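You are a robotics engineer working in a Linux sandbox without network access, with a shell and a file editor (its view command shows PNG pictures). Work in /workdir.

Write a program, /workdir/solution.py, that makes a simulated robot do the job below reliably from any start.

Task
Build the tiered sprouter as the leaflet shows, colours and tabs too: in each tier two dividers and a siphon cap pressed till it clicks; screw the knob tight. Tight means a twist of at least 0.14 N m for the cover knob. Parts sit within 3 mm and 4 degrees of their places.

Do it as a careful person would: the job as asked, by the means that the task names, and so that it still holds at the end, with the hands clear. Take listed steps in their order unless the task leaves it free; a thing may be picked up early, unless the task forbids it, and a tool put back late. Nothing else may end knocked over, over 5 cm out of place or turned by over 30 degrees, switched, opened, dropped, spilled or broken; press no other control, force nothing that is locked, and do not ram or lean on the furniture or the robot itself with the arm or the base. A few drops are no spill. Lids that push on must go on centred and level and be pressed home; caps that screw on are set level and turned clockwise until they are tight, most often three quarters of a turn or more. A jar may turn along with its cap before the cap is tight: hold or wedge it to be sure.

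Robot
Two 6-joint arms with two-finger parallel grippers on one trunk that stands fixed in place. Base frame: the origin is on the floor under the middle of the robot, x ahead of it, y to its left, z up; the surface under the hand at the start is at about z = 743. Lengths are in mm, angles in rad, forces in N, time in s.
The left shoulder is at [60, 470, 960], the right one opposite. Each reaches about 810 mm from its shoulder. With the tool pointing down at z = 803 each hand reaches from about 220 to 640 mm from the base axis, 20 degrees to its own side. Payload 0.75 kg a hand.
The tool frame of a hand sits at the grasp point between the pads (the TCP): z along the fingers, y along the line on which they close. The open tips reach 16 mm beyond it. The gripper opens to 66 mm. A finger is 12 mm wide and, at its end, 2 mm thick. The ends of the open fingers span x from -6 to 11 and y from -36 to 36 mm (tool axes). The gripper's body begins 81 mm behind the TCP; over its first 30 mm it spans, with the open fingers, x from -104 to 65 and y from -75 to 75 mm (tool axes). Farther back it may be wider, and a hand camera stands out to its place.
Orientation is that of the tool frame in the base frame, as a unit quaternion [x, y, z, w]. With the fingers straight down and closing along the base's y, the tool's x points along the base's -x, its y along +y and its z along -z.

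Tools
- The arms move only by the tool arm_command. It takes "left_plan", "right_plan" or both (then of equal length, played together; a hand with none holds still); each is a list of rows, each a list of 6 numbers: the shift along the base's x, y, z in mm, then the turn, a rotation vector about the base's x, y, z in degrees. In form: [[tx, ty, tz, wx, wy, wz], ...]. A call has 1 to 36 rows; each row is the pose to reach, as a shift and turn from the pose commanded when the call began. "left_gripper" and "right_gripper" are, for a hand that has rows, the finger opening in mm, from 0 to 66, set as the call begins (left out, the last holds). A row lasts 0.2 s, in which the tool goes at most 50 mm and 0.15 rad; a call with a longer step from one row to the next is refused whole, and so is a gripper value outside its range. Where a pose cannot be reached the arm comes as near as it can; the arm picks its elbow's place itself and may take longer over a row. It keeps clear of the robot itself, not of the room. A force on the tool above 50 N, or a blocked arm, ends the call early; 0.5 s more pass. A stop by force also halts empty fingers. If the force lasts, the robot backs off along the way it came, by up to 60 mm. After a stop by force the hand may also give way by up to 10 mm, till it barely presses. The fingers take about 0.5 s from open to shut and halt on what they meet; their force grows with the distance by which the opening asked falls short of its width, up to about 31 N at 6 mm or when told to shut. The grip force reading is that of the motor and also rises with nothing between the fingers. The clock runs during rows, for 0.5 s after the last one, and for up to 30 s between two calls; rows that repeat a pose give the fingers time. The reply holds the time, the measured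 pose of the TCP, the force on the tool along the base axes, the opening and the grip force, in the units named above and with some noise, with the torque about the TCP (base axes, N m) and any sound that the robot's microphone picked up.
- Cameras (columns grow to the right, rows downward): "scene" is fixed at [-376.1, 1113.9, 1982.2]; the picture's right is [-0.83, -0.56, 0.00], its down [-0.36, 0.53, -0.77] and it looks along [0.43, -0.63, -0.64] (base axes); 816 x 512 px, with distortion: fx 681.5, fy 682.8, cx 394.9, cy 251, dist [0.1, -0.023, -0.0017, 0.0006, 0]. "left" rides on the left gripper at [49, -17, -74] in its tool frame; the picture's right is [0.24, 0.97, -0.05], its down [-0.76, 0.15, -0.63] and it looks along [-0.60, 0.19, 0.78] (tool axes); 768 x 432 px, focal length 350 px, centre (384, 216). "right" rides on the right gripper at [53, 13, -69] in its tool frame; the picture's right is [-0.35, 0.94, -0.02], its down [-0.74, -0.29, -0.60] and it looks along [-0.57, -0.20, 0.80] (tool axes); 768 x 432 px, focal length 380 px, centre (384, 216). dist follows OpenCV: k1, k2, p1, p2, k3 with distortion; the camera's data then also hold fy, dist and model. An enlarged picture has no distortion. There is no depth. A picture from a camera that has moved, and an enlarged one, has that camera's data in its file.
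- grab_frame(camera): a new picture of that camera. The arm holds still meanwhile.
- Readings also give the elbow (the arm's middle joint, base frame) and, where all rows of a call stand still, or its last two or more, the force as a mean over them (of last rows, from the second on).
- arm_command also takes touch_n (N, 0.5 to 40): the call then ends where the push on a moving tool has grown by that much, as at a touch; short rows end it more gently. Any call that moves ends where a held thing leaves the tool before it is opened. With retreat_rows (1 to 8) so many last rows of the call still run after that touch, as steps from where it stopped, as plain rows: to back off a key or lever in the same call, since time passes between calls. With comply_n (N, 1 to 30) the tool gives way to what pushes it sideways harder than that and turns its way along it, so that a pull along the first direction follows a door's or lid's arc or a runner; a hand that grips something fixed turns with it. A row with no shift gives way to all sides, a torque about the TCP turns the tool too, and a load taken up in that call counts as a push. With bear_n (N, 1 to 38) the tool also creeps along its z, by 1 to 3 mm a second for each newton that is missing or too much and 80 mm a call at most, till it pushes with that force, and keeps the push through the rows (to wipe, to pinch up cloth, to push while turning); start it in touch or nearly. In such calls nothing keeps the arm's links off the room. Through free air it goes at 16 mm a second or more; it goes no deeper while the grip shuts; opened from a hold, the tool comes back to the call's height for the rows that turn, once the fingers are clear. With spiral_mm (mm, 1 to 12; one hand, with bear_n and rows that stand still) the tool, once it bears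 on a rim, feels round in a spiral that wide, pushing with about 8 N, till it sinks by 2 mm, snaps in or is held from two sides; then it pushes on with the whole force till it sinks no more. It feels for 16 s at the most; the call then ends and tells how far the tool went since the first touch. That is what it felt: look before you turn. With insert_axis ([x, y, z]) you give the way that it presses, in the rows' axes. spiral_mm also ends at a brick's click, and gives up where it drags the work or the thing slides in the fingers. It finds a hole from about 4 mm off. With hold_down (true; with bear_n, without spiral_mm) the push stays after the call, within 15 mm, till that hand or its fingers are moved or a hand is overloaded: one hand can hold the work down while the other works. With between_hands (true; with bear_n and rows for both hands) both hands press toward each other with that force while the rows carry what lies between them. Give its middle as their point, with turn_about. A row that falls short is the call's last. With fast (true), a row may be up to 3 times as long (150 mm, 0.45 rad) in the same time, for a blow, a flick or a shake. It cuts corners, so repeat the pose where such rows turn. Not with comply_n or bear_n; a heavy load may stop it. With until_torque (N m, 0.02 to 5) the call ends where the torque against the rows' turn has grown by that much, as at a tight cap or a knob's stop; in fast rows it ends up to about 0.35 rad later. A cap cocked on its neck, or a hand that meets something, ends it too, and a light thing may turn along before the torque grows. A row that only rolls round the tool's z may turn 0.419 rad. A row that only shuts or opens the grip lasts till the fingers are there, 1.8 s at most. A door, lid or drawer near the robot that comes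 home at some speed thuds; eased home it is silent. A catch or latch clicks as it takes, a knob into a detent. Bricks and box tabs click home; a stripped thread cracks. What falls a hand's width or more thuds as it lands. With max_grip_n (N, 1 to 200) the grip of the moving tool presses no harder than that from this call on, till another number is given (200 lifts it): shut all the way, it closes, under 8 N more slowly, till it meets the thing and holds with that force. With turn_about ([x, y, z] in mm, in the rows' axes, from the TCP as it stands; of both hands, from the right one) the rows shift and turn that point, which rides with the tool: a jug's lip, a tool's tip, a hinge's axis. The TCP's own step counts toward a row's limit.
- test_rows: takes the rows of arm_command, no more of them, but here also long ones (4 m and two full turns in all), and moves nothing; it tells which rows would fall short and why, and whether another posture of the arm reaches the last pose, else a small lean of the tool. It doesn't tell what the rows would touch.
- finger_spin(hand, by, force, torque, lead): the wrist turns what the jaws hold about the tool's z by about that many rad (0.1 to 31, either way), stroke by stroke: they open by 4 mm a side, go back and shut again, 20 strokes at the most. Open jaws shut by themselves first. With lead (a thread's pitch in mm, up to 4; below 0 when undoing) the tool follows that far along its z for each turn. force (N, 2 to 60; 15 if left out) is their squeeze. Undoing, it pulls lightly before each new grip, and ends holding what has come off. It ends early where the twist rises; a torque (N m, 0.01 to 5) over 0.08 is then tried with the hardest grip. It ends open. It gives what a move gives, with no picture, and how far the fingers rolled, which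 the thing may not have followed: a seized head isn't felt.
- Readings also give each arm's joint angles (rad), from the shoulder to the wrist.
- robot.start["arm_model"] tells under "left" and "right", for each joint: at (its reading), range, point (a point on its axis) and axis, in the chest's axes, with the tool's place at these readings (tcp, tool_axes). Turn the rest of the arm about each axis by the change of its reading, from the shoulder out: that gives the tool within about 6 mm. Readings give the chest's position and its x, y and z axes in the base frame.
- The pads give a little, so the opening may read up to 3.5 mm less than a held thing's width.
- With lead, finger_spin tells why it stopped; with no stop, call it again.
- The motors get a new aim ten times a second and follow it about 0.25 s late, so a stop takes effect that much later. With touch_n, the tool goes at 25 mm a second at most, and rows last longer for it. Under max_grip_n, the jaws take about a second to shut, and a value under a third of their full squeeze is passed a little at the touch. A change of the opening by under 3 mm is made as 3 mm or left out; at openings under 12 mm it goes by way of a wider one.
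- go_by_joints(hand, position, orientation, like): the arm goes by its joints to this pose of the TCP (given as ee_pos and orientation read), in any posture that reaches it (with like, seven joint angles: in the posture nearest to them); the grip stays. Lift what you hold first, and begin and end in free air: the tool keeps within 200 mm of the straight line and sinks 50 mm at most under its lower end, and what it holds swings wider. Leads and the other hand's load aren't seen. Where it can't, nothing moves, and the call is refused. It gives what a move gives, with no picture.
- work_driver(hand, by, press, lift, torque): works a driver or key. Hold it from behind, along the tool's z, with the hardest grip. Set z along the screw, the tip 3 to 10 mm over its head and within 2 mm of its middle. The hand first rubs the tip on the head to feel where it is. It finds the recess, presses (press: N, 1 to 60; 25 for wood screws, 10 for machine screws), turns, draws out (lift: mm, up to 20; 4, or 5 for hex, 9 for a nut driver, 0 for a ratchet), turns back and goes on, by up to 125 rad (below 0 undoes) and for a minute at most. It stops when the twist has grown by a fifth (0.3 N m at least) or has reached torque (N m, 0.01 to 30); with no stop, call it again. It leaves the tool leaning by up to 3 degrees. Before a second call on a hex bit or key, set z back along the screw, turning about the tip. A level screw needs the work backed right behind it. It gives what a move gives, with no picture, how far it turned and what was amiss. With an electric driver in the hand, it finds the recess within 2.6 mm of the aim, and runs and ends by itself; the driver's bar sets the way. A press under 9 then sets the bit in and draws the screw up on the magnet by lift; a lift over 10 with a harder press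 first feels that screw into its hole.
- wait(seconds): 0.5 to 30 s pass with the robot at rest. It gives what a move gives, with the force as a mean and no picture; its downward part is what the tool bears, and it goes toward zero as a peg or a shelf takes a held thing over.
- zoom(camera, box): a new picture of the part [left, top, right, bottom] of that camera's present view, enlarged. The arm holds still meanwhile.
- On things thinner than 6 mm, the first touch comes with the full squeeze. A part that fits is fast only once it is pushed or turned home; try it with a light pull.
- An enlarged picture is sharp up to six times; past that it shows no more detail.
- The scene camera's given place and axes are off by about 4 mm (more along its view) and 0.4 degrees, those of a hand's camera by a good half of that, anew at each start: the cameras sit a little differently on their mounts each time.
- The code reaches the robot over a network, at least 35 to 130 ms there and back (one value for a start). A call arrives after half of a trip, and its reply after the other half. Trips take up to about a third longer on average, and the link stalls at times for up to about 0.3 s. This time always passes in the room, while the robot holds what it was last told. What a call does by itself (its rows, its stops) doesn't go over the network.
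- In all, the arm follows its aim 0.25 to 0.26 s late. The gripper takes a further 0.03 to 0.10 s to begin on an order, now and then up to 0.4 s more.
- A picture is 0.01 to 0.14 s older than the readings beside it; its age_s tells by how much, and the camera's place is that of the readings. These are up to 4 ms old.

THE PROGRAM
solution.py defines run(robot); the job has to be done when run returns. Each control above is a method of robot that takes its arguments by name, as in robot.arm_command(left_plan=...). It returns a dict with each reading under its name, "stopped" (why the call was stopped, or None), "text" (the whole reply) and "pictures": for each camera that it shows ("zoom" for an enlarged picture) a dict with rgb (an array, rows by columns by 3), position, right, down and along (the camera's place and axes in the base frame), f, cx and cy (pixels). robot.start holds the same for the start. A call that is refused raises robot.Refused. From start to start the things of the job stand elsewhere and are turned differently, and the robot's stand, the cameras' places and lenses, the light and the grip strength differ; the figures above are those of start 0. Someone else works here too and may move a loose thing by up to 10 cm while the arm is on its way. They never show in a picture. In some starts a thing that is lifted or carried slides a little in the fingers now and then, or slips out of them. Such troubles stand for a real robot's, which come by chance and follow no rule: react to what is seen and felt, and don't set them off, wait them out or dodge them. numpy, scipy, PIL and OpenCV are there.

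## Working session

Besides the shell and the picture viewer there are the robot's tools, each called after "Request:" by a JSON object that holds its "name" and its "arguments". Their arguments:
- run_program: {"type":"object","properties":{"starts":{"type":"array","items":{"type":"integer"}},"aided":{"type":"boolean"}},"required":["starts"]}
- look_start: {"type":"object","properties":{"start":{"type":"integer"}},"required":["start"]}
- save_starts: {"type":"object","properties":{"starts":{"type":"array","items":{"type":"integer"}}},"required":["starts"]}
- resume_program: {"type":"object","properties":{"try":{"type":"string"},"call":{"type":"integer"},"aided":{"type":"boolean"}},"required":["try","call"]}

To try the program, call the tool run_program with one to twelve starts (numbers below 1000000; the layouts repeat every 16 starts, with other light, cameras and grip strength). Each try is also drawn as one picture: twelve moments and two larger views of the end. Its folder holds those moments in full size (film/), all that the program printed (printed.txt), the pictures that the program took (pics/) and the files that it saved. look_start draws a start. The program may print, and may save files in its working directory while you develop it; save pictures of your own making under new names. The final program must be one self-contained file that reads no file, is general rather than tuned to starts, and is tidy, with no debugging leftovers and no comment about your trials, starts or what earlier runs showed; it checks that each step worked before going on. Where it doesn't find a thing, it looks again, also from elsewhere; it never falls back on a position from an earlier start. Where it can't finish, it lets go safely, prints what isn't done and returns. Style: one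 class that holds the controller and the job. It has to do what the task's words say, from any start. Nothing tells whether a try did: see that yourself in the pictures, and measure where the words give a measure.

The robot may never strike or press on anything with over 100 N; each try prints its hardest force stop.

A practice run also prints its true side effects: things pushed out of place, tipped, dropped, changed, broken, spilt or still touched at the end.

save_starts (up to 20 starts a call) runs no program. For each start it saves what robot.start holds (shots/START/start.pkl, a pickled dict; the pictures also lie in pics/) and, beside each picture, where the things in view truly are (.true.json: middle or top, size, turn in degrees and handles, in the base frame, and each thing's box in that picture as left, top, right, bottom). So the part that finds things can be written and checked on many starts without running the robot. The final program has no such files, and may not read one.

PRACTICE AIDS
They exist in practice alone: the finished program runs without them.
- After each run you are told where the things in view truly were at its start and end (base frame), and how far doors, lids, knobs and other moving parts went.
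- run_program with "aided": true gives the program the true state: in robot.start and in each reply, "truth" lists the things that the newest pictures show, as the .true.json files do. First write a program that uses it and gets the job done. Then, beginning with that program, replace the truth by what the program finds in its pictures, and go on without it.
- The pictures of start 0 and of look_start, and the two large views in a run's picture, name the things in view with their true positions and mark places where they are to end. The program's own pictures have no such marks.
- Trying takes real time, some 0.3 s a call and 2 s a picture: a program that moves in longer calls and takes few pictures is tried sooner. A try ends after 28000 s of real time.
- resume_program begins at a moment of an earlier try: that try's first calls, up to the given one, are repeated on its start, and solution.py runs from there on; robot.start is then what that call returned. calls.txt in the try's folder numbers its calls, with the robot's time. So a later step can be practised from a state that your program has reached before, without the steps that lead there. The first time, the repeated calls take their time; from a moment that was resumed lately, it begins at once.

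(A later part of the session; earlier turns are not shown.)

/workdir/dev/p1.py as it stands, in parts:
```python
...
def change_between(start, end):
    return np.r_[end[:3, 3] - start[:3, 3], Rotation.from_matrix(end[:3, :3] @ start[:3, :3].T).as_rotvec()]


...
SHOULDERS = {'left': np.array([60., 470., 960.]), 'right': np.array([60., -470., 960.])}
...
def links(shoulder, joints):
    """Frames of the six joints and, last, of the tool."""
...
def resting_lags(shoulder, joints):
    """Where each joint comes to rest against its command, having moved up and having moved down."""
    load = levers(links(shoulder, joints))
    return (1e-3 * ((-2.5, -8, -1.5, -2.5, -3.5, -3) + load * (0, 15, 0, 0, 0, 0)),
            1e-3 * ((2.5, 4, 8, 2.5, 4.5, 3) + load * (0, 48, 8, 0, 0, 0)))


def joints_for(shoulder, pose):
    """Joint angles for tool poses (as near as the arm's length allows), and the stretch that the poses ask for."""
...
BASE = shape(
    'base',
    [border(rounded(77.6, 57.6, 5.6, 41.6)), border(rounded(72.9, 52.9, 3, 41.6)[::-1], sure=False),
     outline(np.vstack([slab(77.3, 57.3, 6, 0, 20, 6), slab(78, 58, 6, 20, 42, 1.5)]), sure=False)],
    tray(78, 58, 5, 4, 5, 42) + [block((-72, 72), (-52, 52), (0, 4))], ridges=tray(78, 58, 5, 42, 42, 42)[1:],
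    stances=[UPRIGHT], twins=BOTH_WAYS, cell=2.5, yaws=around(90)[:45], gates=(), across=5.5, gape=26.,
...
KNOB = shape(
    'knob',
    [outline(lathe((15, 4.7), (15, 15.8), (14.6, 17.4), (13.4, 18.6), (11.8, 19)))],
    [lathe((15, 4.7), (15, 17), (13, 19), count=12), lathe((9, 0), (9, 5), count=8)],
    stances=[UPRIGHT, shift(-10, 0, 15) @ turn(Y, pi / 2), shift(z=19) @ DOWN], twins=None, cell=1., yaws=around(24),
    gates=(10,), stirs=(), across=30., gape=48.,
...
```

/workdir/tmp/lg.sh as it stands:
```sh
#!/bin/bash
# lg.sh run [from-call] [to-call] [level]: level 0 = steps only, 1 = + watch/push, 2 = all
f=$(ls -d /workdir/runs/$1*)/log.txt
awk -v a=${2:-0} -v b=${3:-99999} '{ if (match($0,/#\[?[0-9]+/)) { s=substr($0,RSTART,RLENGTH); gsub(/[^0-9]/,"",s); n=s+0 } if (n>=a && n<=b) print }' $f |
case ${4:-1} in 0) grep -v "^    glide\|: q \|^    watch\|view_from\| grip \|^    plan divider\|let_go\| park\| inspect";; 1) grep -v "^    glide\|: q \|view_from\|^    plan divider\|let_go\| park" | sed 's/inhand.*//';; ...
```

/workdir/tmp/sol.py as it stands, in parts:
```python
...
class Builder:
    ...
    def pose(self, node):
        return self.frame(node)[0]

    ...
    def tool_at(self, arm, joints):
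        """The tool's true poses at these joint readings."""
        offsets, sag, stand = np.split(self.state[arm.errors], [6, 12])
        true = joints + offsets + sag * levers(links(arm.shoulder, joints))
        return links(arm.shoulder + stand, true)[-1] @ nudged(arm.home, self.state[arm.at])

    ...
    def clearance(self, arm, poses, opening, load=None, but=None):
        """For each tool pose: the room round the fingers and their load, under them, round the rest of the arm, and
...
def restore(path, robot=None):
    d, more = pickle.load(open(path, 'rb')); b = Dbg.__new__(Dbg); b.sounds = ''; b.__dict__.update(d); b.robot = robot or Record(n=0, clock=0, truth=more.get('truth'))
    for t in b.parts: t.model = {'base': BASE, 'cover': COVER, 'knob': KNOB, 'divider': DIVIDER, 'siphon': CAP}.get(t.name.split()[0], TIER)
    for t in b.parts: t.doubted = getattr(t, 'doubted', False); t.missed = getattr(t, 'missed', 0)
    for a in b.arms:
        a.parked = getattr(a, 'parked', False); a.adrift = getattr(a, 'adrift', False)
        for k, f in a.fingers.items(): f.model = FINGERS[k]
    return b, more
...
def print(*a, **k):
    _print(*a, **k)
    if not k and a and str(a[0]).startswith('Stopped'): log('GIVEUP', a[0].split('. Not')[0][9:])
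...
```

```bash
cd /workdir && for r in 039_start8 035_start8 035_start7 035_start13 039_start5; do echo $r; python3 - $r <<'E'
import numpy as np,sys,runpy
g=runpy.run_path('dev/p1.py'); globals().update(g)
np.set_printoptions(precision=0, suppress=True, linewidth=200)
d=np.loadtxt(f'runs/{sys.argv[1]}/moves.txt')
k=np.flatnonzero(abs(d[:,2]-BASE.radius)<.01)[:7]
for r in d[k]:
    q0,a0,leg,goal,aim,q=r[4:40].reshape(6,6); sh=SHOULDERS['left' if r[0] else 'right']
    P=links(sh,np.array([q0,goal,aim,q]))[-1][:,:3,3]
    print('  r',norm(P[3,:2]-sh[:2]).round(),'z from/goal/aim/got',P[:,2],'q-aim',(q-aim)*1e3,r[40:])
E
done; W=170 tmp/lg.sh 039_start10 175 300 1 | grep -v "None stops\| grip \|line_up"
```

```text
039_start8
  r 594.0 z from/goal/aim/got [779. 804. 834. 785.] q-aim [ 1. 81.  0. -3. -0.  5.] [  7.  -7. -10.]
  r 593.0 z from/goal/aim/got [785. 804. 843. 785.] q-aim [-2. 94.  5. -2.  3.  6.] [  7.  -8. -10.]
  r 595.0 z from/goal/aim/got [785. 804. 848. 787.] q-aim [ -1. 103.  -3.  -8.  13.  -2.] [  3.  -4. -12.]
  r 571.0 z from/goal/aim/got [787. 797. 781. 781.] q-aim [0. 0. 0. 0. 0. 0.] [-9.  7. -2.]
  r 571.0 z from/goal/aim/got [781. 821. 862. 801.] q-aim [  2. 128. -40.   1.  21.  -8.] [  7.  -9. -14.]
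  r 547.0 z from/goal/aim/got [801. 797. 784. 784.] q-aim [0. 0. 0. 0. 0. 0.] [-9.  9.  1.]
  r 542.0 z from/goal/aim/got [784. 824. 863. 800.] q-aim [ -1. 120.  -9.   1.   4.  -1.] [  8.  -9. -15.]
035_start8
  r 590.0 z from/goal/aim/got [778. 803. 833. 783.] q-aim [-0. 79.  7.  4. -3. -2.] [  7.  -7. -10.]
  r 590.0 z from/goal/aim/got [783. 804. 843. 784.] q-aim [-0. 97.  7. -5.  1.  1.] [ 12. -13. -11.]
  r 592.0 z from/goal/aim/got [784. 803. 843. 787.] q-aim [-1. 95. -3. -5. 11. -1.] [ 11. -13. -10.]
  r 448.0 z from/goal/aim/got [787. 797. 820. 792.] q-aim [ 4. 59.  4.  2.  5. -5.] [ 5. -5. -9.]
  r 453.0 z from/goal/aim/got [792. 810. 817. 805.] q-aim [ 2. 13. 22.  3. -6. -2.] [-4.  7. -5.]
  r 457.0 z from/goal/aim/got [805. 802. 811. 801.] q-aim [ 2. 14. 13.  1.  8. -5.] [-4.  4. -1.]
  r 457.0 z from/goal/aim/got [801. 801. 814. 801.] q-aim [ 2. 21. 13.  1.  2. -4.] [-2.  4. -4.]
035_start7
  r 556.0 z from/goal/aim/got [777. 802. 833. 783.] q-aim [-0. 79. 16.  2. -3. -4.] [  4.   3. -10.]
  r 557.0 z from/goal/aim/got [783. 802. 842. 784.] q-aim [ 0. 96. 11. -3.  1. -4.] [ 13.  11. -11.]
  r 555.0 z from/goal/aim/got [784. 801. 841. 785.] q-aim [ 0. 93. 12. -1.  8. -4.] [  3.   2. -12.]
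  r 482.0 z from/goal/aim/got [785. 796. 827. 794.] q-aim [-3. 68. -4. -3. 11.  6.] [ 7.  7. -9.]
  r 482.0 z from/goal/aim/got [794. 794. 820. 794.] q-aim [ -4.  52.   3.   4.   5. -10.] [ 2.  1. -7.]
  r 482.0 z from/goal/aim/got [794. 787. 793. 786.] q-aim [-2. 12.  4. -5.  6. -8.] [ 0.  1. -1.]
  r 482.0 z from/goal/aim/got [786. 786. 798. 786.] q-aim [-2. 22.  4. -2.  4. -5.] [-1. -2. -5.]
035_start13
  r 507.0 z from/goal/aim/got [773. 798. 822. 782.] q-aim [-1. 74.  6.  1.  0. -4.] [  5.   4. -12.]
  r 509.0 z from/goal/aim/got [782. 798. 830. 790.] q-aim [-1. 74.  6. -2.  6. -4.] [  6.   6. -10.]
  r 485.0 z from/goal/aim/got [790. 791. 821. 787.] q-aim [-3. 69.  4. -2.  6.  1.] [  5.   8. -12.]
  r 486.0 z from/goal/aim/got [787. 776. 808. 776.] q-aim [ -3.  63.   1.   3.  10. -10.] [ 5.  7. -7.]
  r 487.0 z from/goal/aim/got [776. 769. 775. 773.] q-aim [ -2.  -1.   8.   2.   7. -11.] [ 0. -2.  6.]
  r 488.0 z from/goal/aim/got [773. 773. 785. 773.] q-aim [-2. 19.  9. -0. -1. -4.] [ 4.  2. -1.]
039_start5
  r 500.0 z from/goal/aim/got [776. 801. 824. 785.] q-aim [ 1. 75.  4. -1.  0.  1.] [  6.  -6. -12.]
  r 503.0 z from/goal/aim/got [785. 801. 833. 792.] q-aim [ 1. 76.  7.  1.  5.  2.] [  4.  -4. -11.]
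  r 489.0 z from/goal/aim/got [792. 794. 800. 779.] q-aim [ 2. 40.  5.  3.  3. -2.] [ 4. -4. -4.]
  r 494.0 z from/goal/aim/got [779. 783. 797. 783.] q-aim [-1. 20. 15.  7.  0.  3.] [-2.  4. -5.]
  r 498.0 z from/goal/aim/got [783. 775. 789. 780.] q-aim [-1. 12. 10.  3.  4.  6.] [-3.  4. -2.]
  r 498.0 z from/goal/aim/got [780. 780. 798. 780.] q-aim [-1. 31. 10.  3.  3. -0.] [-1.  1. -5.]
    watch True off [-1.2 -0.8 16.4] [-0.5 -0.3  0.2] 
    watch True off [ 0.4 -0.4  7. ] [-0.2 -1.   0.1] 
    #186 past 12 True: h 6.6 top 6.7 -> 6.9 off [-0.5 -0.4] -> [-0.  -0.6]
    #188 bear 16: moved [-1.9 -0.2 -3.1] z 815.3 F [ 7.2  0.1 18.8] w 15.5 tilt 17 
    #189 bear 23: moved [-0.3  0.3 -5.4] z 809.9 F [ 7.2  0.1 21.2] w 15.5 tilt 16 
#192 t=337 approach .
    watch True off [ 0.3 -0.   1. ] [ 0.   0.1 -0. ] 
#197 t=345 press . 15
    #203 bear 12: moved [-0.4 -0.5 -0.4] z 823.5 F [ 0.3  0.1 15.9] w 14.9 tilt 0 
    #204 bear 15: moved [-0.1 -0.1 -0. ] z 823.5 F [ 0.9 -0.3 15.6] w 14.9 tilt 0 
    #206 bear 16: moved [ 0.1 -0.1 -0. ] z 823.2 F [ 6.  -0.2 21.1] w 14.8 tilt 0 
    #207 bear 23: moved [0.1 0.1 0. ] z 823.2 F [-3.8  0.1 19.1] w 14.8 tilt 0 
  #208 arm_command: None heard: snap
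    #208 bear 30: moved [-0.1 -0.1 -0.5] z 822.7 F [ 2.2 -0.7 27.1] w 14.4 tilt 0 snap
  #209 arm_command: stopped in row 4 (right hand): the held thing left the tool; the commanded pose is now the measured one stopped in row 4 (right hand): the held thing 
#210 t=366 add ['cover'] green tier [0.0, 0.0, 34.0]
    plan cover: right cost 1.7 tilts 0 0 w 22.7 goal [352. -20. 814.] lean 0 yaw 75 cpu 0.0
#212 t=372 pick .
#223 t=387 seat .
    watch True off [-0.5  0.1 26.5] [-0.4  0.4 -0.4] 
#227 t=391 thread . 6 1.6
    watch True off [-0.4 -0.  12.4] [-0.2  0.1 -0.1] 
    watch True off [-0.7 -1.1  1.5] [ 0.1 -0.2  0. ] 
    #235 past 6 True: h 1.5 top 1.7 -> 1.8 off [-0.  -0.3] -> [0.3 1.3]
    watch True off [-0.9 -0.2  0.4] [-0.1  0.   0.1] 
#242 t=405 add ['knob'] cover [0.0, 0.0, 21.0]
#242 t=405 inspect knob
    plan knob: left cost 2.0 tilts 7 8 w 30.9 goal [352. -21. 836.] lean 0 yaw -119 cpu 0.0
#245 t=413 pick .
#255 t=427 seat .
    watch True off [ 0.5 -1.1 26. ] [-0.3 -0.1  0.5] 
#259 t=432 thread . 10 1
    watch True off [ 0.3  0.1 13.9] [0.  0.3 0.2] 
    watch True off [ 0.  -0.2  6.1] [ 0.2 -0.6 -0.2] 
#269 t=441 knob_caught .
  #274 knob_caught FAILED
    #274 past 10 False: h 5.8 top 5.9 -> 7.8 off [-0.4 -0.3] -> [-1.3 -0.1]
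    watch True off [ 1.3  1.6 12.1] [ 0.8 -0.6 -0.1] 
    watch True off [0.1 0.1 6. ] [-0.1 -0.4  0.6] 
#286 t=459 knob_caught .
    #291 past 10 True: h 6.3 top 6.3 -> 5.6 off [1.4 0. ] -> [0.1 0.1]
#291 t=464 screw .
#294 t=468 approach .
    watch_knob True h 5.7 shear [-1.5  0.8 -0.2] tool off [ 2.1 -2.1 47.9] [-1.1  1.8]
    !! lag [ -7.   6. -73.  27.  51.  -5.] [ 3.  -5.4  2.4]
    !! lag [ -7.  42. -33.  27.  27. -13.] [ 3.1 -6.7  2.3]
    !! lag [ -7.  27. -54.  32.  40. -19.] [ 0.2 -1.3 -3.7]
    !! lag [ -8.  24. -53.  29.  36. -20.] [  9.  -13.9  -0.4]
    !! lag [ -8.  23. -63.  32.  44. -19.] [ 5.8 -9.1 -0.4]
```

```bash
cd /workdir && W=190 tmp/lg.sh 039_start10 269 301 2 | grep -v "None stops\|line_up" | sed -n '1,7p;20,50p'; python3 - 039_start10 <<'E'
import numpy as np,sys,runpy
g=runpy.run_path('dev/p1.py'); globals().update(g)
np.set_printoptions(precision=2, suppress=True, linewidth=200)
d=np.loadtxt(f'runs/{sys.argv[1]}/moves.txt')
k=np.flatnonzero(abs(d[:,2]-KNOB.radius)<.01)[-1]
for r in d[k:k+5]:
    q0,a0,leg,goal,aim,q=r[4:40].reshape(6,6); sh=SHOULDERS['left' if r[0] else 'right']
    P=links(sh,np.array([q0,goal,aim,q]))[-1]
    print(r[0],'stretch',joints_for(sh,P)[1],'q',q,'q-aim',((q-aim)*1e3).round())
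E
```

```text
#269 t=441 knob_caught .
    glide x2 off [-0.4  1.3 -3.6] [0.2 0.2 0.1] F [ 0.4 -0.8 -3.8] w 29.7
  #[272, 273] lr cover: q 0.98 sc 0.97 sh 0.91 su 5 at [351. -20. 830.] err [2.4 2.9 0.1] yaw 0.8 tilt 0.5/0
    glide x1 off [-0.9  1.   1.8] [ 0.2  0.3 -0. ] F [-3.   5.4 -2.8] w 29.7
  #274 knob_caught FAILED
    #274 past 10 False: h 5.8 top 5.9 -> 7.8 off [-0.4 -0.3] -> [-1.3 -0.1]
    glide x2 off [-0.9  1.4 -4.1] [ 0.9  0.6 -0.1] F [ 1.2 -0.8 -4.2] w 29.7
    watch True off [0.1 0.1 6. ] [-0.1 -0.4  0.6] inhand [-0.4  0.  -0.2 -0.2 -0.2  0.1]
#286 t=459 knob_caught .
    glide x2 off [-0.2  0.3 -0.7] [0.1 0.1 0.1] F [ 0.4 -1.  -5.1] w 29.7
  #[289, 290] lr cover: q 0.95 sc 0.95 sh 0.91 su 2 at [353. -21. 833.] err [1.5 2.6 0.1] yaw 0.2 tilt 0.2/0
    glide x1 off [ 0.2 -0.2 -0.4] [0.1 0.1 0.1] F [-0.8  1.4  1.9] w 29.7
    #291 past 10 True: h 6.3 top 6.3 -> 5.6 off [1.4 0. ] -> [0.1 0.1]
#291 t=464 screw .
#291 t=464 let_go . cover [353.0, -22.0, 843.0] [0.3, 0.3, 1.5, 0.01, 0.01, 0.0]
    #293 grip ((48.91048685977525),) w 48.8 N 0.1 F [-3.1  5.4 -1.2]
    glide x1 off [ 2.5 -1.  -0.6] [ 0.2 -0.1  1.1] F [ 0.3  0.5 -4.3] w 48.8
#294 t=468 approach .
  #[296, 297] rl cover: q 0.96 sc 0.98 sh 0.96 su 1 at [353. -22. 830.] err [ 1.6  2.8 -0.1] yaw 0.2 tilt 0.2/0
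  #[296] r base: q 0.54 sc 0.53 sh 0.35 su 2 at [350. -21. 763.] err [1.3 1.8 0.2] yaw 0.0 tilt 0.2/0
  #[296, 297] rl knob: q 0.73 sc 0.82 sh 1.00 su 2 at [353. -22. 851.] err [1.9 2.6 0.3] tilt 0.1/0
    watch_knob True h 5.7 shear [-1.5  0.8 -0.2] tool off [ 2.1 -2.1 47.9] [-1.1  1.8]
    !! lag [ -7.   6. -73.  27.  51.  -5.] [ 3.  -5.4  2.4]
    !! lag [ -7.  42. -33.  27.  27. -13.] [ 3.1 -6.7  2.3]
    !! lag [ -7.  27. -54.  32.  40. -19.] [ 0.2 -1.3 -3.7]
    !! lag [ -8.  24. -53.  29.  36. -20.] [  9.  -13.9  -0.4]
    !! lag [ -8.  23. -63.  32.  44. -19.] [ 5.8 -9.1 -0.4]
    glide x4 off [ 3.5 -2.4  5.7] [ 1.1 -1.5  0.4] F [ 5.8 -9.1 -0.4] w 48.8
1.0 stretch [564.17 564.17 563.29 564.  ] q [-0.98  0.82  0.94 -0.19  1.29  1.04] q-aim [  5.  13.  -6. -11.  14.  10.]
1.0 stretch [564.32 574.19 575.26 576.18] q [-0.98  0.8   0.82 -0.18  1.43  1.  ] q-aim [  6.  55. -10. -12.  13.   4.]
1.0 stretch [576.18 584.74 584.08 583.86] q [-1.03  0.85  0.74 -0.05  1.5  -0.2 ] q-aim [ 2. 40.  3. -2. -4. 10.]
1.0 stretch [583.86 583.86 583.77 589.38] q [-1.03  0.86  0.66 -0.03  1.55 -2.65] q-aim [ -5.  43. -74.  11.  62.   8.]
1.0 stretch [589.38 576.26 575.48 579.22] q [-1.03  0.92  0.79 -0.04  1.43 -2.66] q-aim [ -5.  31. -41.  11.  46.   1.]
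```

```bash
cd /workdir && sed -n '296,303p' runs/039_start10/calls.txt | cut -c1-260; cd tmp; python3 - <<'E'
import os; os.environ['OFFLINE']='1'
from sol import *
b,m=restore('../runs/039_start10/snap/0297.pkl')
for a in b.arms: print(a.name,b.pose(a)[:3].round(2).tolist(), [f[:3,3].round() for f in links(a.shoulder,a.joints)][2:4])
a=b.left
q=np.array([np.r_[a.joints[:5],r] for r in np.linspace(-2.65,2.65,13)])
print(b.clearance(a,b.tool_at(a,q),48))
E
```

```text
296 472.3 s zoom
297 472.4 s grab_frame
298 478.0 s arm_command
299 480.2 s arm_command
300 481.8 s arm_command
301 483.4 s arm_command
302 485.0 s arm_command
303 486.2 s arm_command
left [[-0.61, 0.79, 0.02, 354.73], [0.79, 0.61, -0.01, -24.19], [-0.02, 0.01, -1.0, 906.35]] [array([ 197.,  244., 1113.]), array([ 352.,  -13., 1109.])]
right [[-0.25, -0.97, -0.01, 298.75], [-0.89, 0.22, 0.39, -174.47], [-0.38, 0.1, -0.92, 993.36]] [array([  88., -447., 1264.]), array([ 309., -265., 1178.])]
namespace(fingers=array([27.4, 27.3, 27.3, 27.4, 27.6, 27.9, 27.5, 27.4, 27.3, 27.3, 27.5, 27.7, 28. ]), under=array([136.2, 136.1, 136.1, 136.2, 136.4, 136.5, 136.3, 136.1, 136.1, 136.1, 136.3, 136.5, 136.7]), body=array([142.1, 141.9, 135.7, 135.1, 134.6, 134.4, 134.4, 142.1, 141.8, 141.9, 142.2, 145.3, 143.3]), apart=array([ 29.5,  19. ,  23.9,  18.2,   6.4,  11.5,   9.7, -17. , -23.8,  -5.9,  20.5,   7.2,  10.3]))
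```

View /workdir/runs/039_start10/film.png

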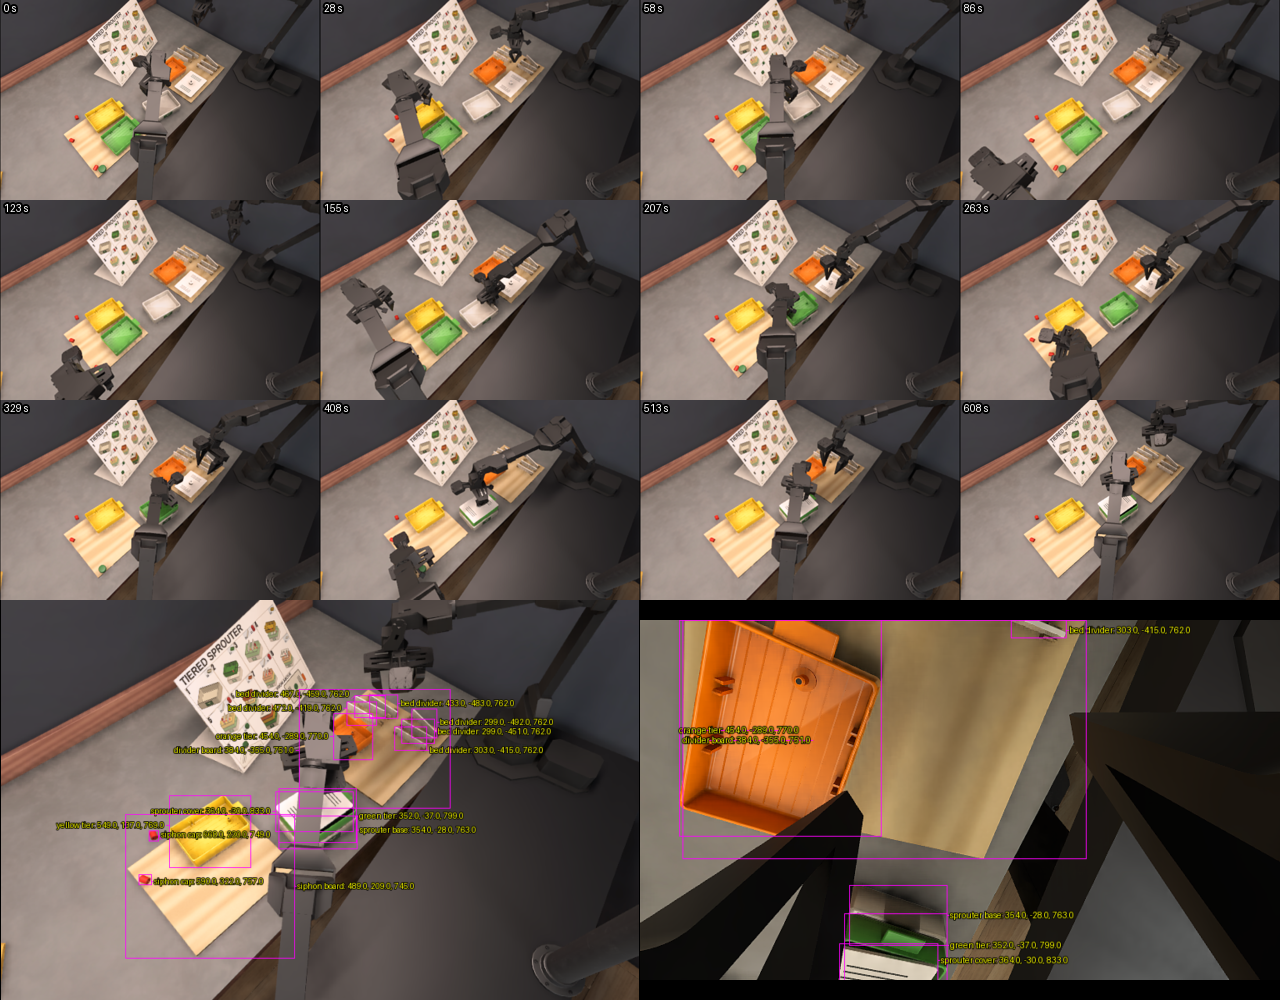

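```bash
cd /workdir && cat > tmp/dr.py <<'E'
import numpy as np,sys,runpy
g=runpy.run_path('dev/p1.py'); globals().update(g)
np.set_printoptions(precision=0, suppress=True, linewidth=200)
for run in sys.argv[1:]:
  d=np.loadtxt(f'runs/{run}/moves.txt')
  for side in (1,0):
    out=[]
    for i,r in enumerate(d):
        if r[0]!=side or not r[1] or r[2]>50: continue
        q0,a0,leg,goal,aim,q=r[4:40].reshape(6,6); sh=SHOULDERS['left' if r[0] else 'right']
        up,dn=resting_lags(sh,q); e=q-np.where(leg>0,up,dn)
        if abs(leg).min()<1e-3: continue
        A,B=links(sh,np.array([aim,e]))[-1]; c=change_between(A,B); out.append(np.r_[i,c[:3],1e3*c[3:]@A[:3,:3]])
    out=np.array(out); print(run,side,' '.join(str(np.median(c,0).round().astype(int).tolist()).replace(' ','') for c in np.array_split(out,7)))
E
python3 tmp/dr.py 039_start10 039_start2 035_start1 035_start12
```

```text
039_start10 1 [4,0,0,0,-2,1,0] [12,1,0,-1,-1,-1,0] [35,0,0,-1,-2,0,2] [66,0,1,-1,-2,2,-2] [88,1,0,-1,-1,-2,2] [169,1,0,5,1,-20,5] [176,0,-2,1,-7,-21,7]
039_start10 0 [4,0,0,0,2,1,-4] [16,1,0,0,1,0,-3] [20,0,0,0,0,-1,-1] [34,0,-1,0,2,-2,2] [66,0,0,0,2,3,1] [119,0,-2,1,4,-7,2] [193,0,0,2,5,-3,1]
039_start2 1 [2,0,0,0,-2,-1,-2] [8,0,0,-1,-1,4,1] [12,0,0,0,-1,-3,1] [40,0,0,0,-2,-1,3] [63,0,1,1,-2,1,2] [76,0,1,-1,-2,5,0] [118,0,0,0,-1,-1,1]
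039_start2 0 [4,0,0,0,3,-1,-1] [15,0,0,0,0,3,0] [18,1,0,-1,1,1,-1] [21,1,0,0,1,2,-1] [36,0,0,1,-1,0,-4] [75,1,0,0,-2,-1,-2] [140,0,0,0,0,-2,-2]
035_start1 1 [6,0,0,0,-4,2,2] [13,0,1,0,-4,2,3] [124,0,0,0,0,2,-1] [154,0,0,0,2,2,3] [267,0,0,0,1,0,3] [358,0,0,1,0,0,4] [410,0,-1,0,0,1,4]
035_start1 0 [10,0,1,0,0,-2,-2] [20,0,0,0,1,0,0] [38,1,0,0,1,1,-1] [116,0,-1,0,0,1,-2] [222,1,0,0,0,0,2] [306,0,0,1,-1,1,-2] [394,0,0,-1,2,5,-1]
035_start12 1 [4,0,0,0,-1,0,1] [10,0,0,0,-2,2,0] [30,1,0,0,-1,2,2] [112,1,0,0,-2,2,2] [152,0,0,-1,-1,-2,-1] [424,0,1,-1,0,1,4] [490,-1,0,0,2,-1,1]
035_start12 0 [12,1,0,0,0,0,-2] [17,0,-1,-1,-3,0,0] [40,1,0,0,1,0,-3] [100,0,0,0,1,-1,2] [187,0,-1,0,3,2,-1] [358,1,0,0,5,-1,0] [477,1,0,0,0,-1,-1]
```

```bash
cd /workdir && python3 - <<'E'
import numpy as np,sys,runpy
g=runpy.run_path('dev/p1.py'); globals().update(g)
np.set_printoptions(precision=2, suppress=True, linewidth=200)
d=np.loadtxt(f'runs/039_start10/moves.txt')
for i,r in enumerate(d):
        if r[0]!=1 or not 88<i<170: continue
        q0,a0,leg,goal,aim,q=r[4:40].reshape(6,6); sh=SHOULDERS['left' if r[0] else 'right']
        up,dn=resting_lags(sh,q); e=q-np.where(abs(leg)<1e-9,(up+dn)/2,np.where(leg>0,up,dn))
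        A,B=links(sh,np.array([aim,e]))[-1]; c=change_between(A,B)
        if abs(leg).max()>.05: print(i,int(r[1]),int(r[2]),np.r_[c[:3],1e3*c[3:]@A[:3,:3]].round(),q,joints_for(sh,A)[1].round())
E
```

```text
89 1 0 [ 1.  1. -1. -4. -2.  2.] [-0.23  0.44  1.92 -0.42  0.58  1.01] 397.0
92 1 0 [-0.  0. -2. -0. -2.  5.] [-0.23  0.5   1.92 -0.47  0.53  1.07] 396.0
94 1 12 [-1.  1. -4.  3.  6. -1.] [-0.23  0.44  1.92 -0.43  0.58  1.02] 396.0
96 1 12 [ 2.  1. -2. -2.  4. -2.] [-1.02  0.89  0.93 -0.3   1.08  0.81] 564.0
108 1 0 [ 2.  1. -2.  2.  6. -3.] [-1.02  0.87  0.88 -0.28  1.18  0.78] 572.0
109 1 0 [ 0. -0.  0.  3. -1.  2.] [-0.95 -0.02  1.99 -0.26  0.79  0.2 ] 377.0
135 1 0 [  4.  -0.   8.  -1. -22.   8.] [-0.29  0.12  2.2  -0.21  0.78  0.13] 324.0
137 1 0 [  3.  -1.   7.  -2. -20.  -2.] [-0.28  0.19  2.18 -0.24  0.68  0.95] 334.0
138 1 0 [  2.  -1.   7.  -3. -22.  10.] [-0.3   0.28  2.18 -0.26  0.59  0.97] 332.0
141 1 0 [  2.  -2.   8.   4. -17.   5.] [-0.3   0.35  2.2  -0.29  0.5   1.01] 325.0
143 1 16 [  2.  -1.   7.   3. -14.   9.] [-0.3   0.27  2.2  -0.27  0.57  1.  ] 325.0
144 1 16 [  1.   0.   7.   1. -15.   8.] [-0.98  0.8   0.92 -0.19  1.34  1.03] 568.0
166 1 0 [  2.  -1.   5.   1. -10.  -3.] [-0.98  0.8   0.82 -0.18  1.43  1.  ] 575.0
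167 1 0 [  1.  -0.   4.   2. -13.  12.] [-1.03  0.85  0.74 -0.05  1.5  -0.2 ] 584.0
168 1 0 [ 1. -2. 16. 11. -1. 13.] [-1.03  0.86  0.66 -0.03  1.55 -2.65] 584.0
169 1 0 [ -0.   1.  -3.  -5. -28.   8.] [-1.03  0.92  0.79 -0.04  1.43 -2.66] 575.0
```

```bash
cd /workdir && W=200 tmp/lg.sh 039_start10 358 400 2 | grep -v "^ *\^\|File" | tail -22; tail -5 runs/039_start10/calls.txt; W=150 tmp/lg.sh 039_start5 205 290 2 | grep "cover: q\|past\|caught" -B1 | grep -A3 "t=.* knob_caught\|past" | grep -v "^--" | head -40
```

```text
GIVEUP row 1 steps farther than a row can; nothing moved
#365 t=607 park left
Traceback (most recent call last):
Refused: row 1 steps farther than a row can; nothing moved

END 365 607.0 cpu 53.10691117
361 599.7 s grab_frame
362 603.1 s arm_command
363 603.2 s grab_frame
364 607.0 s arm_command
365 607.1 s grab_frame
#221 t=376 knob_caught .
    glide x1 off [0.2 0.5 0.3] [-0.1 -0.2 -0. ] F [ 5.1 -6.7 -1.5] w 30.1
  #[223, 224] lr cover: q 0.93 sc 0.98 sh 0.90 su 0 at [373.  39. 829.] err [-1.7 -6.2 -1.3] yaw -0.2 tilt 0.2/0
    glide x1 off [ 0.   0.5 -0.1] [ 0.2 -0.  -0. ] F [-3.2  5.6  1.2] w 30.1
    #225 past 10 False: h 10.3 top 10.3 -> 10.1 off [1.5 0.1] -> [1.  0.3]
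  #[228, 229] rl knob: q 0.84 sc 0.89 sh 0.72 su 0 at [374.  39. 862.] err [-1.5 -6.2 -0.7] tilt 0.7/0
  #[228, 229] rl cover: q 0.84 sc 0.97 sh 0.90 su 1 at [373.  39. 829.] err [-1.7 -6.3 -1.2] yaw -0.2 tilt 0.2/0
#234 t=388 knob_caught .
    glide x1 off [ 0.3  0.1 -0. ] [-0.3 -0.3  0.4] F [ 3.3 -4.7 -3.2] w 30.1
  #[236, 237] lr cover: q 0.94 sc 0.98 sh 0.90 su 1 at [374.  37. 829.] err [-1.8 -6.5 -1.2] yaw -1.0 tilt 0.2/0
    glide x1 off [ 0.3  0.2 -0.2] [-0.  -0.1  0.2] F [-5.7  8.4  0. ] w 30.1
    #238 past 10 False: h 9.7 top 9.8 -> 9.5 off [ 1.6 -0.1] -> [0.8 0.3]
  #[240, 241] rl knob: q 0.85 sc 0.89 sh 0.72 su 0 at [375.  37. 862.] err [-0.9 -5.9 -1.5] tilt 0.8/1
  #[240, 241] rl cover: q 0.83 sc 0.97 sh 0.90 su 1 at [374.  37. 829.] err [-1.8 -6.5 -1.2] yaw -1.0 tilt 0.2/0
#248 t=401 knob_caught .
    glide x2 off [-0.   0.8 -0.9] [ 0.3  0.1 -0. ] F [ 2.5 -2.8 -3.8] w 30.1
  #[251, 252] lr cover: q 0.94 sc 0.98 sh 0.89 su 1 at [374.  37. 829.] err [-1.8 -6.8 -1.1] yaw -0.9 tilt 0.2/0
    glide x1 off [-0.1  0.5  0.1] [0.3 0.2 0. ] F [-2.5  2.6  2.1] w 30.1
    #253 past 10 False: h 10.0 top 10.2 -> 10.3 off [2.5 0.2] -> [1.6 0.5]
  #[255, 256] rl knob: q 0.84 sc 0.88 sh 0.72 su 0 at [374.  37. 862.] err [-1.2 -5.8 -1.3] tilt 0.9/1
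  #[255, 256] rl cover: q 0.83 sc 0.97 sh 0.90 su 0 at [374.  37. 829.] err [-1.7 -6.7 -1.2] yaw -0.9 tilt 0.2/0
#263 t=414 knob_caught .
    glide x1 off [ 0.   0.1 -1.4] [-0.1 -0.2 -0.1] F [ 3.9 -6.2 -3.5] w 30.1
  #[265, 266] lr cover: q 0.93 sc 0.97 sh 0.89 su 1 at [374.  36. 831.] err [-1.6 -6.6 -0.6] yaw -0.9 tilt 0.3/0
    glide x1 off [ 0.  -0.2  0.2] [-0.  -0.1 -0.1] F [-1.7  3.   1.6] w 30.1
    #267 past 10 True: h 7.1 top 7.4 -> 7.3 off [ 0.8 -0.4] -> [ 0.1 -0.3]
#270 t=423 approach .
  #[272, 273] rl cover: q 0.97 sc 0.99 sh 0.98 su 0 at [374.  36. 829.] err [-1.7 -6.7 -1.1] yaw -0.9 tilt 0.1/0
```

```bash
cd /workdir/tmp; W=170 ./lg.sh 039_start10 335 366 2 | grep -v ": q \|File\|^ *[~^]" | head -52 | tail -36; python3 - <<'E'
import numpy as np
np.set_printoptions(precision=2, suppress=True, linewidth=200)
d=np.loadtxt('../runs/039_start10/moves.txt')
for r in d[d[:,0]==1][-6:]:
    q0,a0,leg,goal,aim,q=r[4:40].reshape(6,6); print(goal,aim,q)
E
```

```text
    #346 grip ((48.91048685977525),) w 48.4 N 0.1 F [-7.  10.5 -1.8]
    watch_knob False h 6.7 shear [-3.6  3.8  0.9] tool off [ 2.5  0.7 25.4] [-9.1  1.7]
    !! lag [ -0.  13. -74.  -0.  52.   0.] [-8.1 13.3 -2.8]
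    #350 grip ((48.91048685977525),) w 48.4 N 0.0 F [-8.5 13.3 -2.4]
    !! lag [   0.   81. -212.    2.  106.   -7.] [0.5 0.2 1.5]
    glide x1 off [ 0.2  0.5 13.8] [-1.3 -0.8  0.5] F [0.5 0.2 1.5] w 48.4
#351 t=586 lose knob
  #351 screw FAILED
  #351 seat FAILED
#351 t=586 search ['knob'] .
#351 t=586 view_from right [359.68, -30.45, 749.43] 330 68
#353 t=588 view_from right [330.0, -10.0, 749.48] 330 68
#355 t=592 view_from left [420.0, 10.0, 749.45] 330 68
    !! lag [-212.  337. -566.   35.   39. 2083.] [ 0.9 -1.6 -0.9]
#357 t=595 view_from left [300.0, 170.0, 749.45] 330 68
    !! lag [ -208.   746. -1241.  -161.   443.   452.] [-0.9  3.2 -0.6]
#359 t=596 view_from right [400.0, -240.0, 749.45] 330 68
#361 t=600 view_from right [580.0, -10.0, 749.4] 330 68
#363 t=603 view_from right [310.0, -270.0, 749.44] 330 68
#365 t=607 view_from left [400.0, 220.0, 749.43] 330 68
GIVEUP row 1 steps farther than a row can; nothing moved
#365 t=607 park left
Traceback (most recent call last):
Refused: row 1 steps farther than a row can; nothing moved

END 365 607.0 cpu 53.10691117
[-1.03  0.92  0.73 -0.05  1.45 -2.66] [-1.02  0.87  0.75 -0.05  1.43 -2.66] [-1.03  0.93  0.68 -0.04  1.49 -2.66]
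[-1.02  0.94  0.69 -0.06  1.48  2.63] [-1.02  0.9   0.71 -0.05  1.46  2.63] [-1.02  0.94  0.65 -0.05  1.51  2.64]
[-1.02  0.93  0.65 -0.05  1.51  2.64] [-1.02  0.9   0.67 -0.05  1.49  2.63] [-1.02  0.95  0.58 -0.05  1.57  2.64]
[-1.02  0.95  0.43 -0.05  1.71  2.64] [-1.02  0.9   0.44 -0.05  1.7   2.63] [-1.02  1.03  0.22 -0.05  1.82  2.63]
[-0.81  0.7   0.78 -0.09  1.78  0.55] [-0.81  0.65  0.8  -0.09  1.75  0.54] [-1.02  1.04  0.21 -0.06  1.82  2.63]
[-0.81  0.27  1.5   0.1   1.34  2.26] [-0.81  0.22  1.52  0.11  1.32  2.25] [-1.02  1.01  0.26 -0.07  1.79  2.71]
```

```bash
cd /workdir; W=170 tmp/lg.sh 035_start8 66 82 2 | head -30; ls runs/035_start8/ov | awk -F. '$1>66 && $1<84' | tr '\n' ' '
```

```text
    #66 grip (0,) w 6.0 N 32.8 F [-1.1  2.  -0.1]
    !! lag [-1. 33. -0.  1.  1. -5.] [ 6.9 -6.7 -9.5]
    !! lag [ 0. 34. -1. -4.  4.  6.] [ 11.6 -13.3 -11.1]
    !! lag [ -1.  32. -10.  -4.   8.  -6.] [ 11.4 -13.4  -9.6]
    glide x3 off [ -3.7   2.3 -16.3] [1.  1.  0.4] F [ 11.4 -13.4  -9.6] w 6.3
#69 t=154 set_down . [380.0, 60.0, 740.0]
  #[71] l base: q 0.47 sc 0.57 sh 0.15 su 30 at [376.  64. 764.] err [ 4.3  7.3 -5.1] yaw 1.9 tilt 1.2/4
  searched  #[71] l base: q 0.88 sc 0.56 sh 0.12 su 43 at [378.  68. 756.] err [  6.2  10.8 -12.8] yaw 1.7 tilt 4.3/4
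    glide x1 off [-2.3  4.  -4.2] [0.6 0.6 0.3] F [-4.2  6.9 -4.7] w 6.3
    glide x1 off [-1.   0.7 -1.1] [-0.4  0.3  0. ] F [-3.7  4.5 -1.4] w 6.3
#73 t=162 let_go . frame 1 [380.0, 60.0, 740.0] [3.0, 3.0, 0.5, 0.0, 0.0, 0.05]
    #75 grip ((26.189237230985803),) w 26.1 N 0.0 F [-2.4  4.2 -0.4]
    glide x1 off [-1.   1.4 -3.4] [ 0.6  0.4 -0. ] F [-0.8  0.  -3.3] w 26.1
    #77 grip (66.0,) w 66.0 N 0.0 F [-0.1  0.9 -3.3]
  #[78] l base: q 0.88 sc 0.72 sh 0.38 su 4 at [374.  57. 762.] err [ 4.   7.3 -1. ] yaw 0.6 tilt 0.0/0
#78 t=167 view_from left [374.51, 58.15, 761.98] 240 55 -1.62
  #[80] l base: q 0.89 sc 0.88 sh 0.69 su 1 at [374.  57. 762.] err [ 4.2  7.3 -0.9] yaw 0.5 tilt 0.0/0
#80 t=170 view_from left [374.51, 58.15, 761.98] 240 55 -0.22
  #[82] l base: q 0.86 sc 0.82 sh 0.89 su 1 at [374.  57. 762.] err [ 4.4  7.2 -1. ] yaw 0.5 tilt 0.1/0
#82 t=174 park left
0071.jpg 0078.jpg 0080.jpg 0082.jpg 
```

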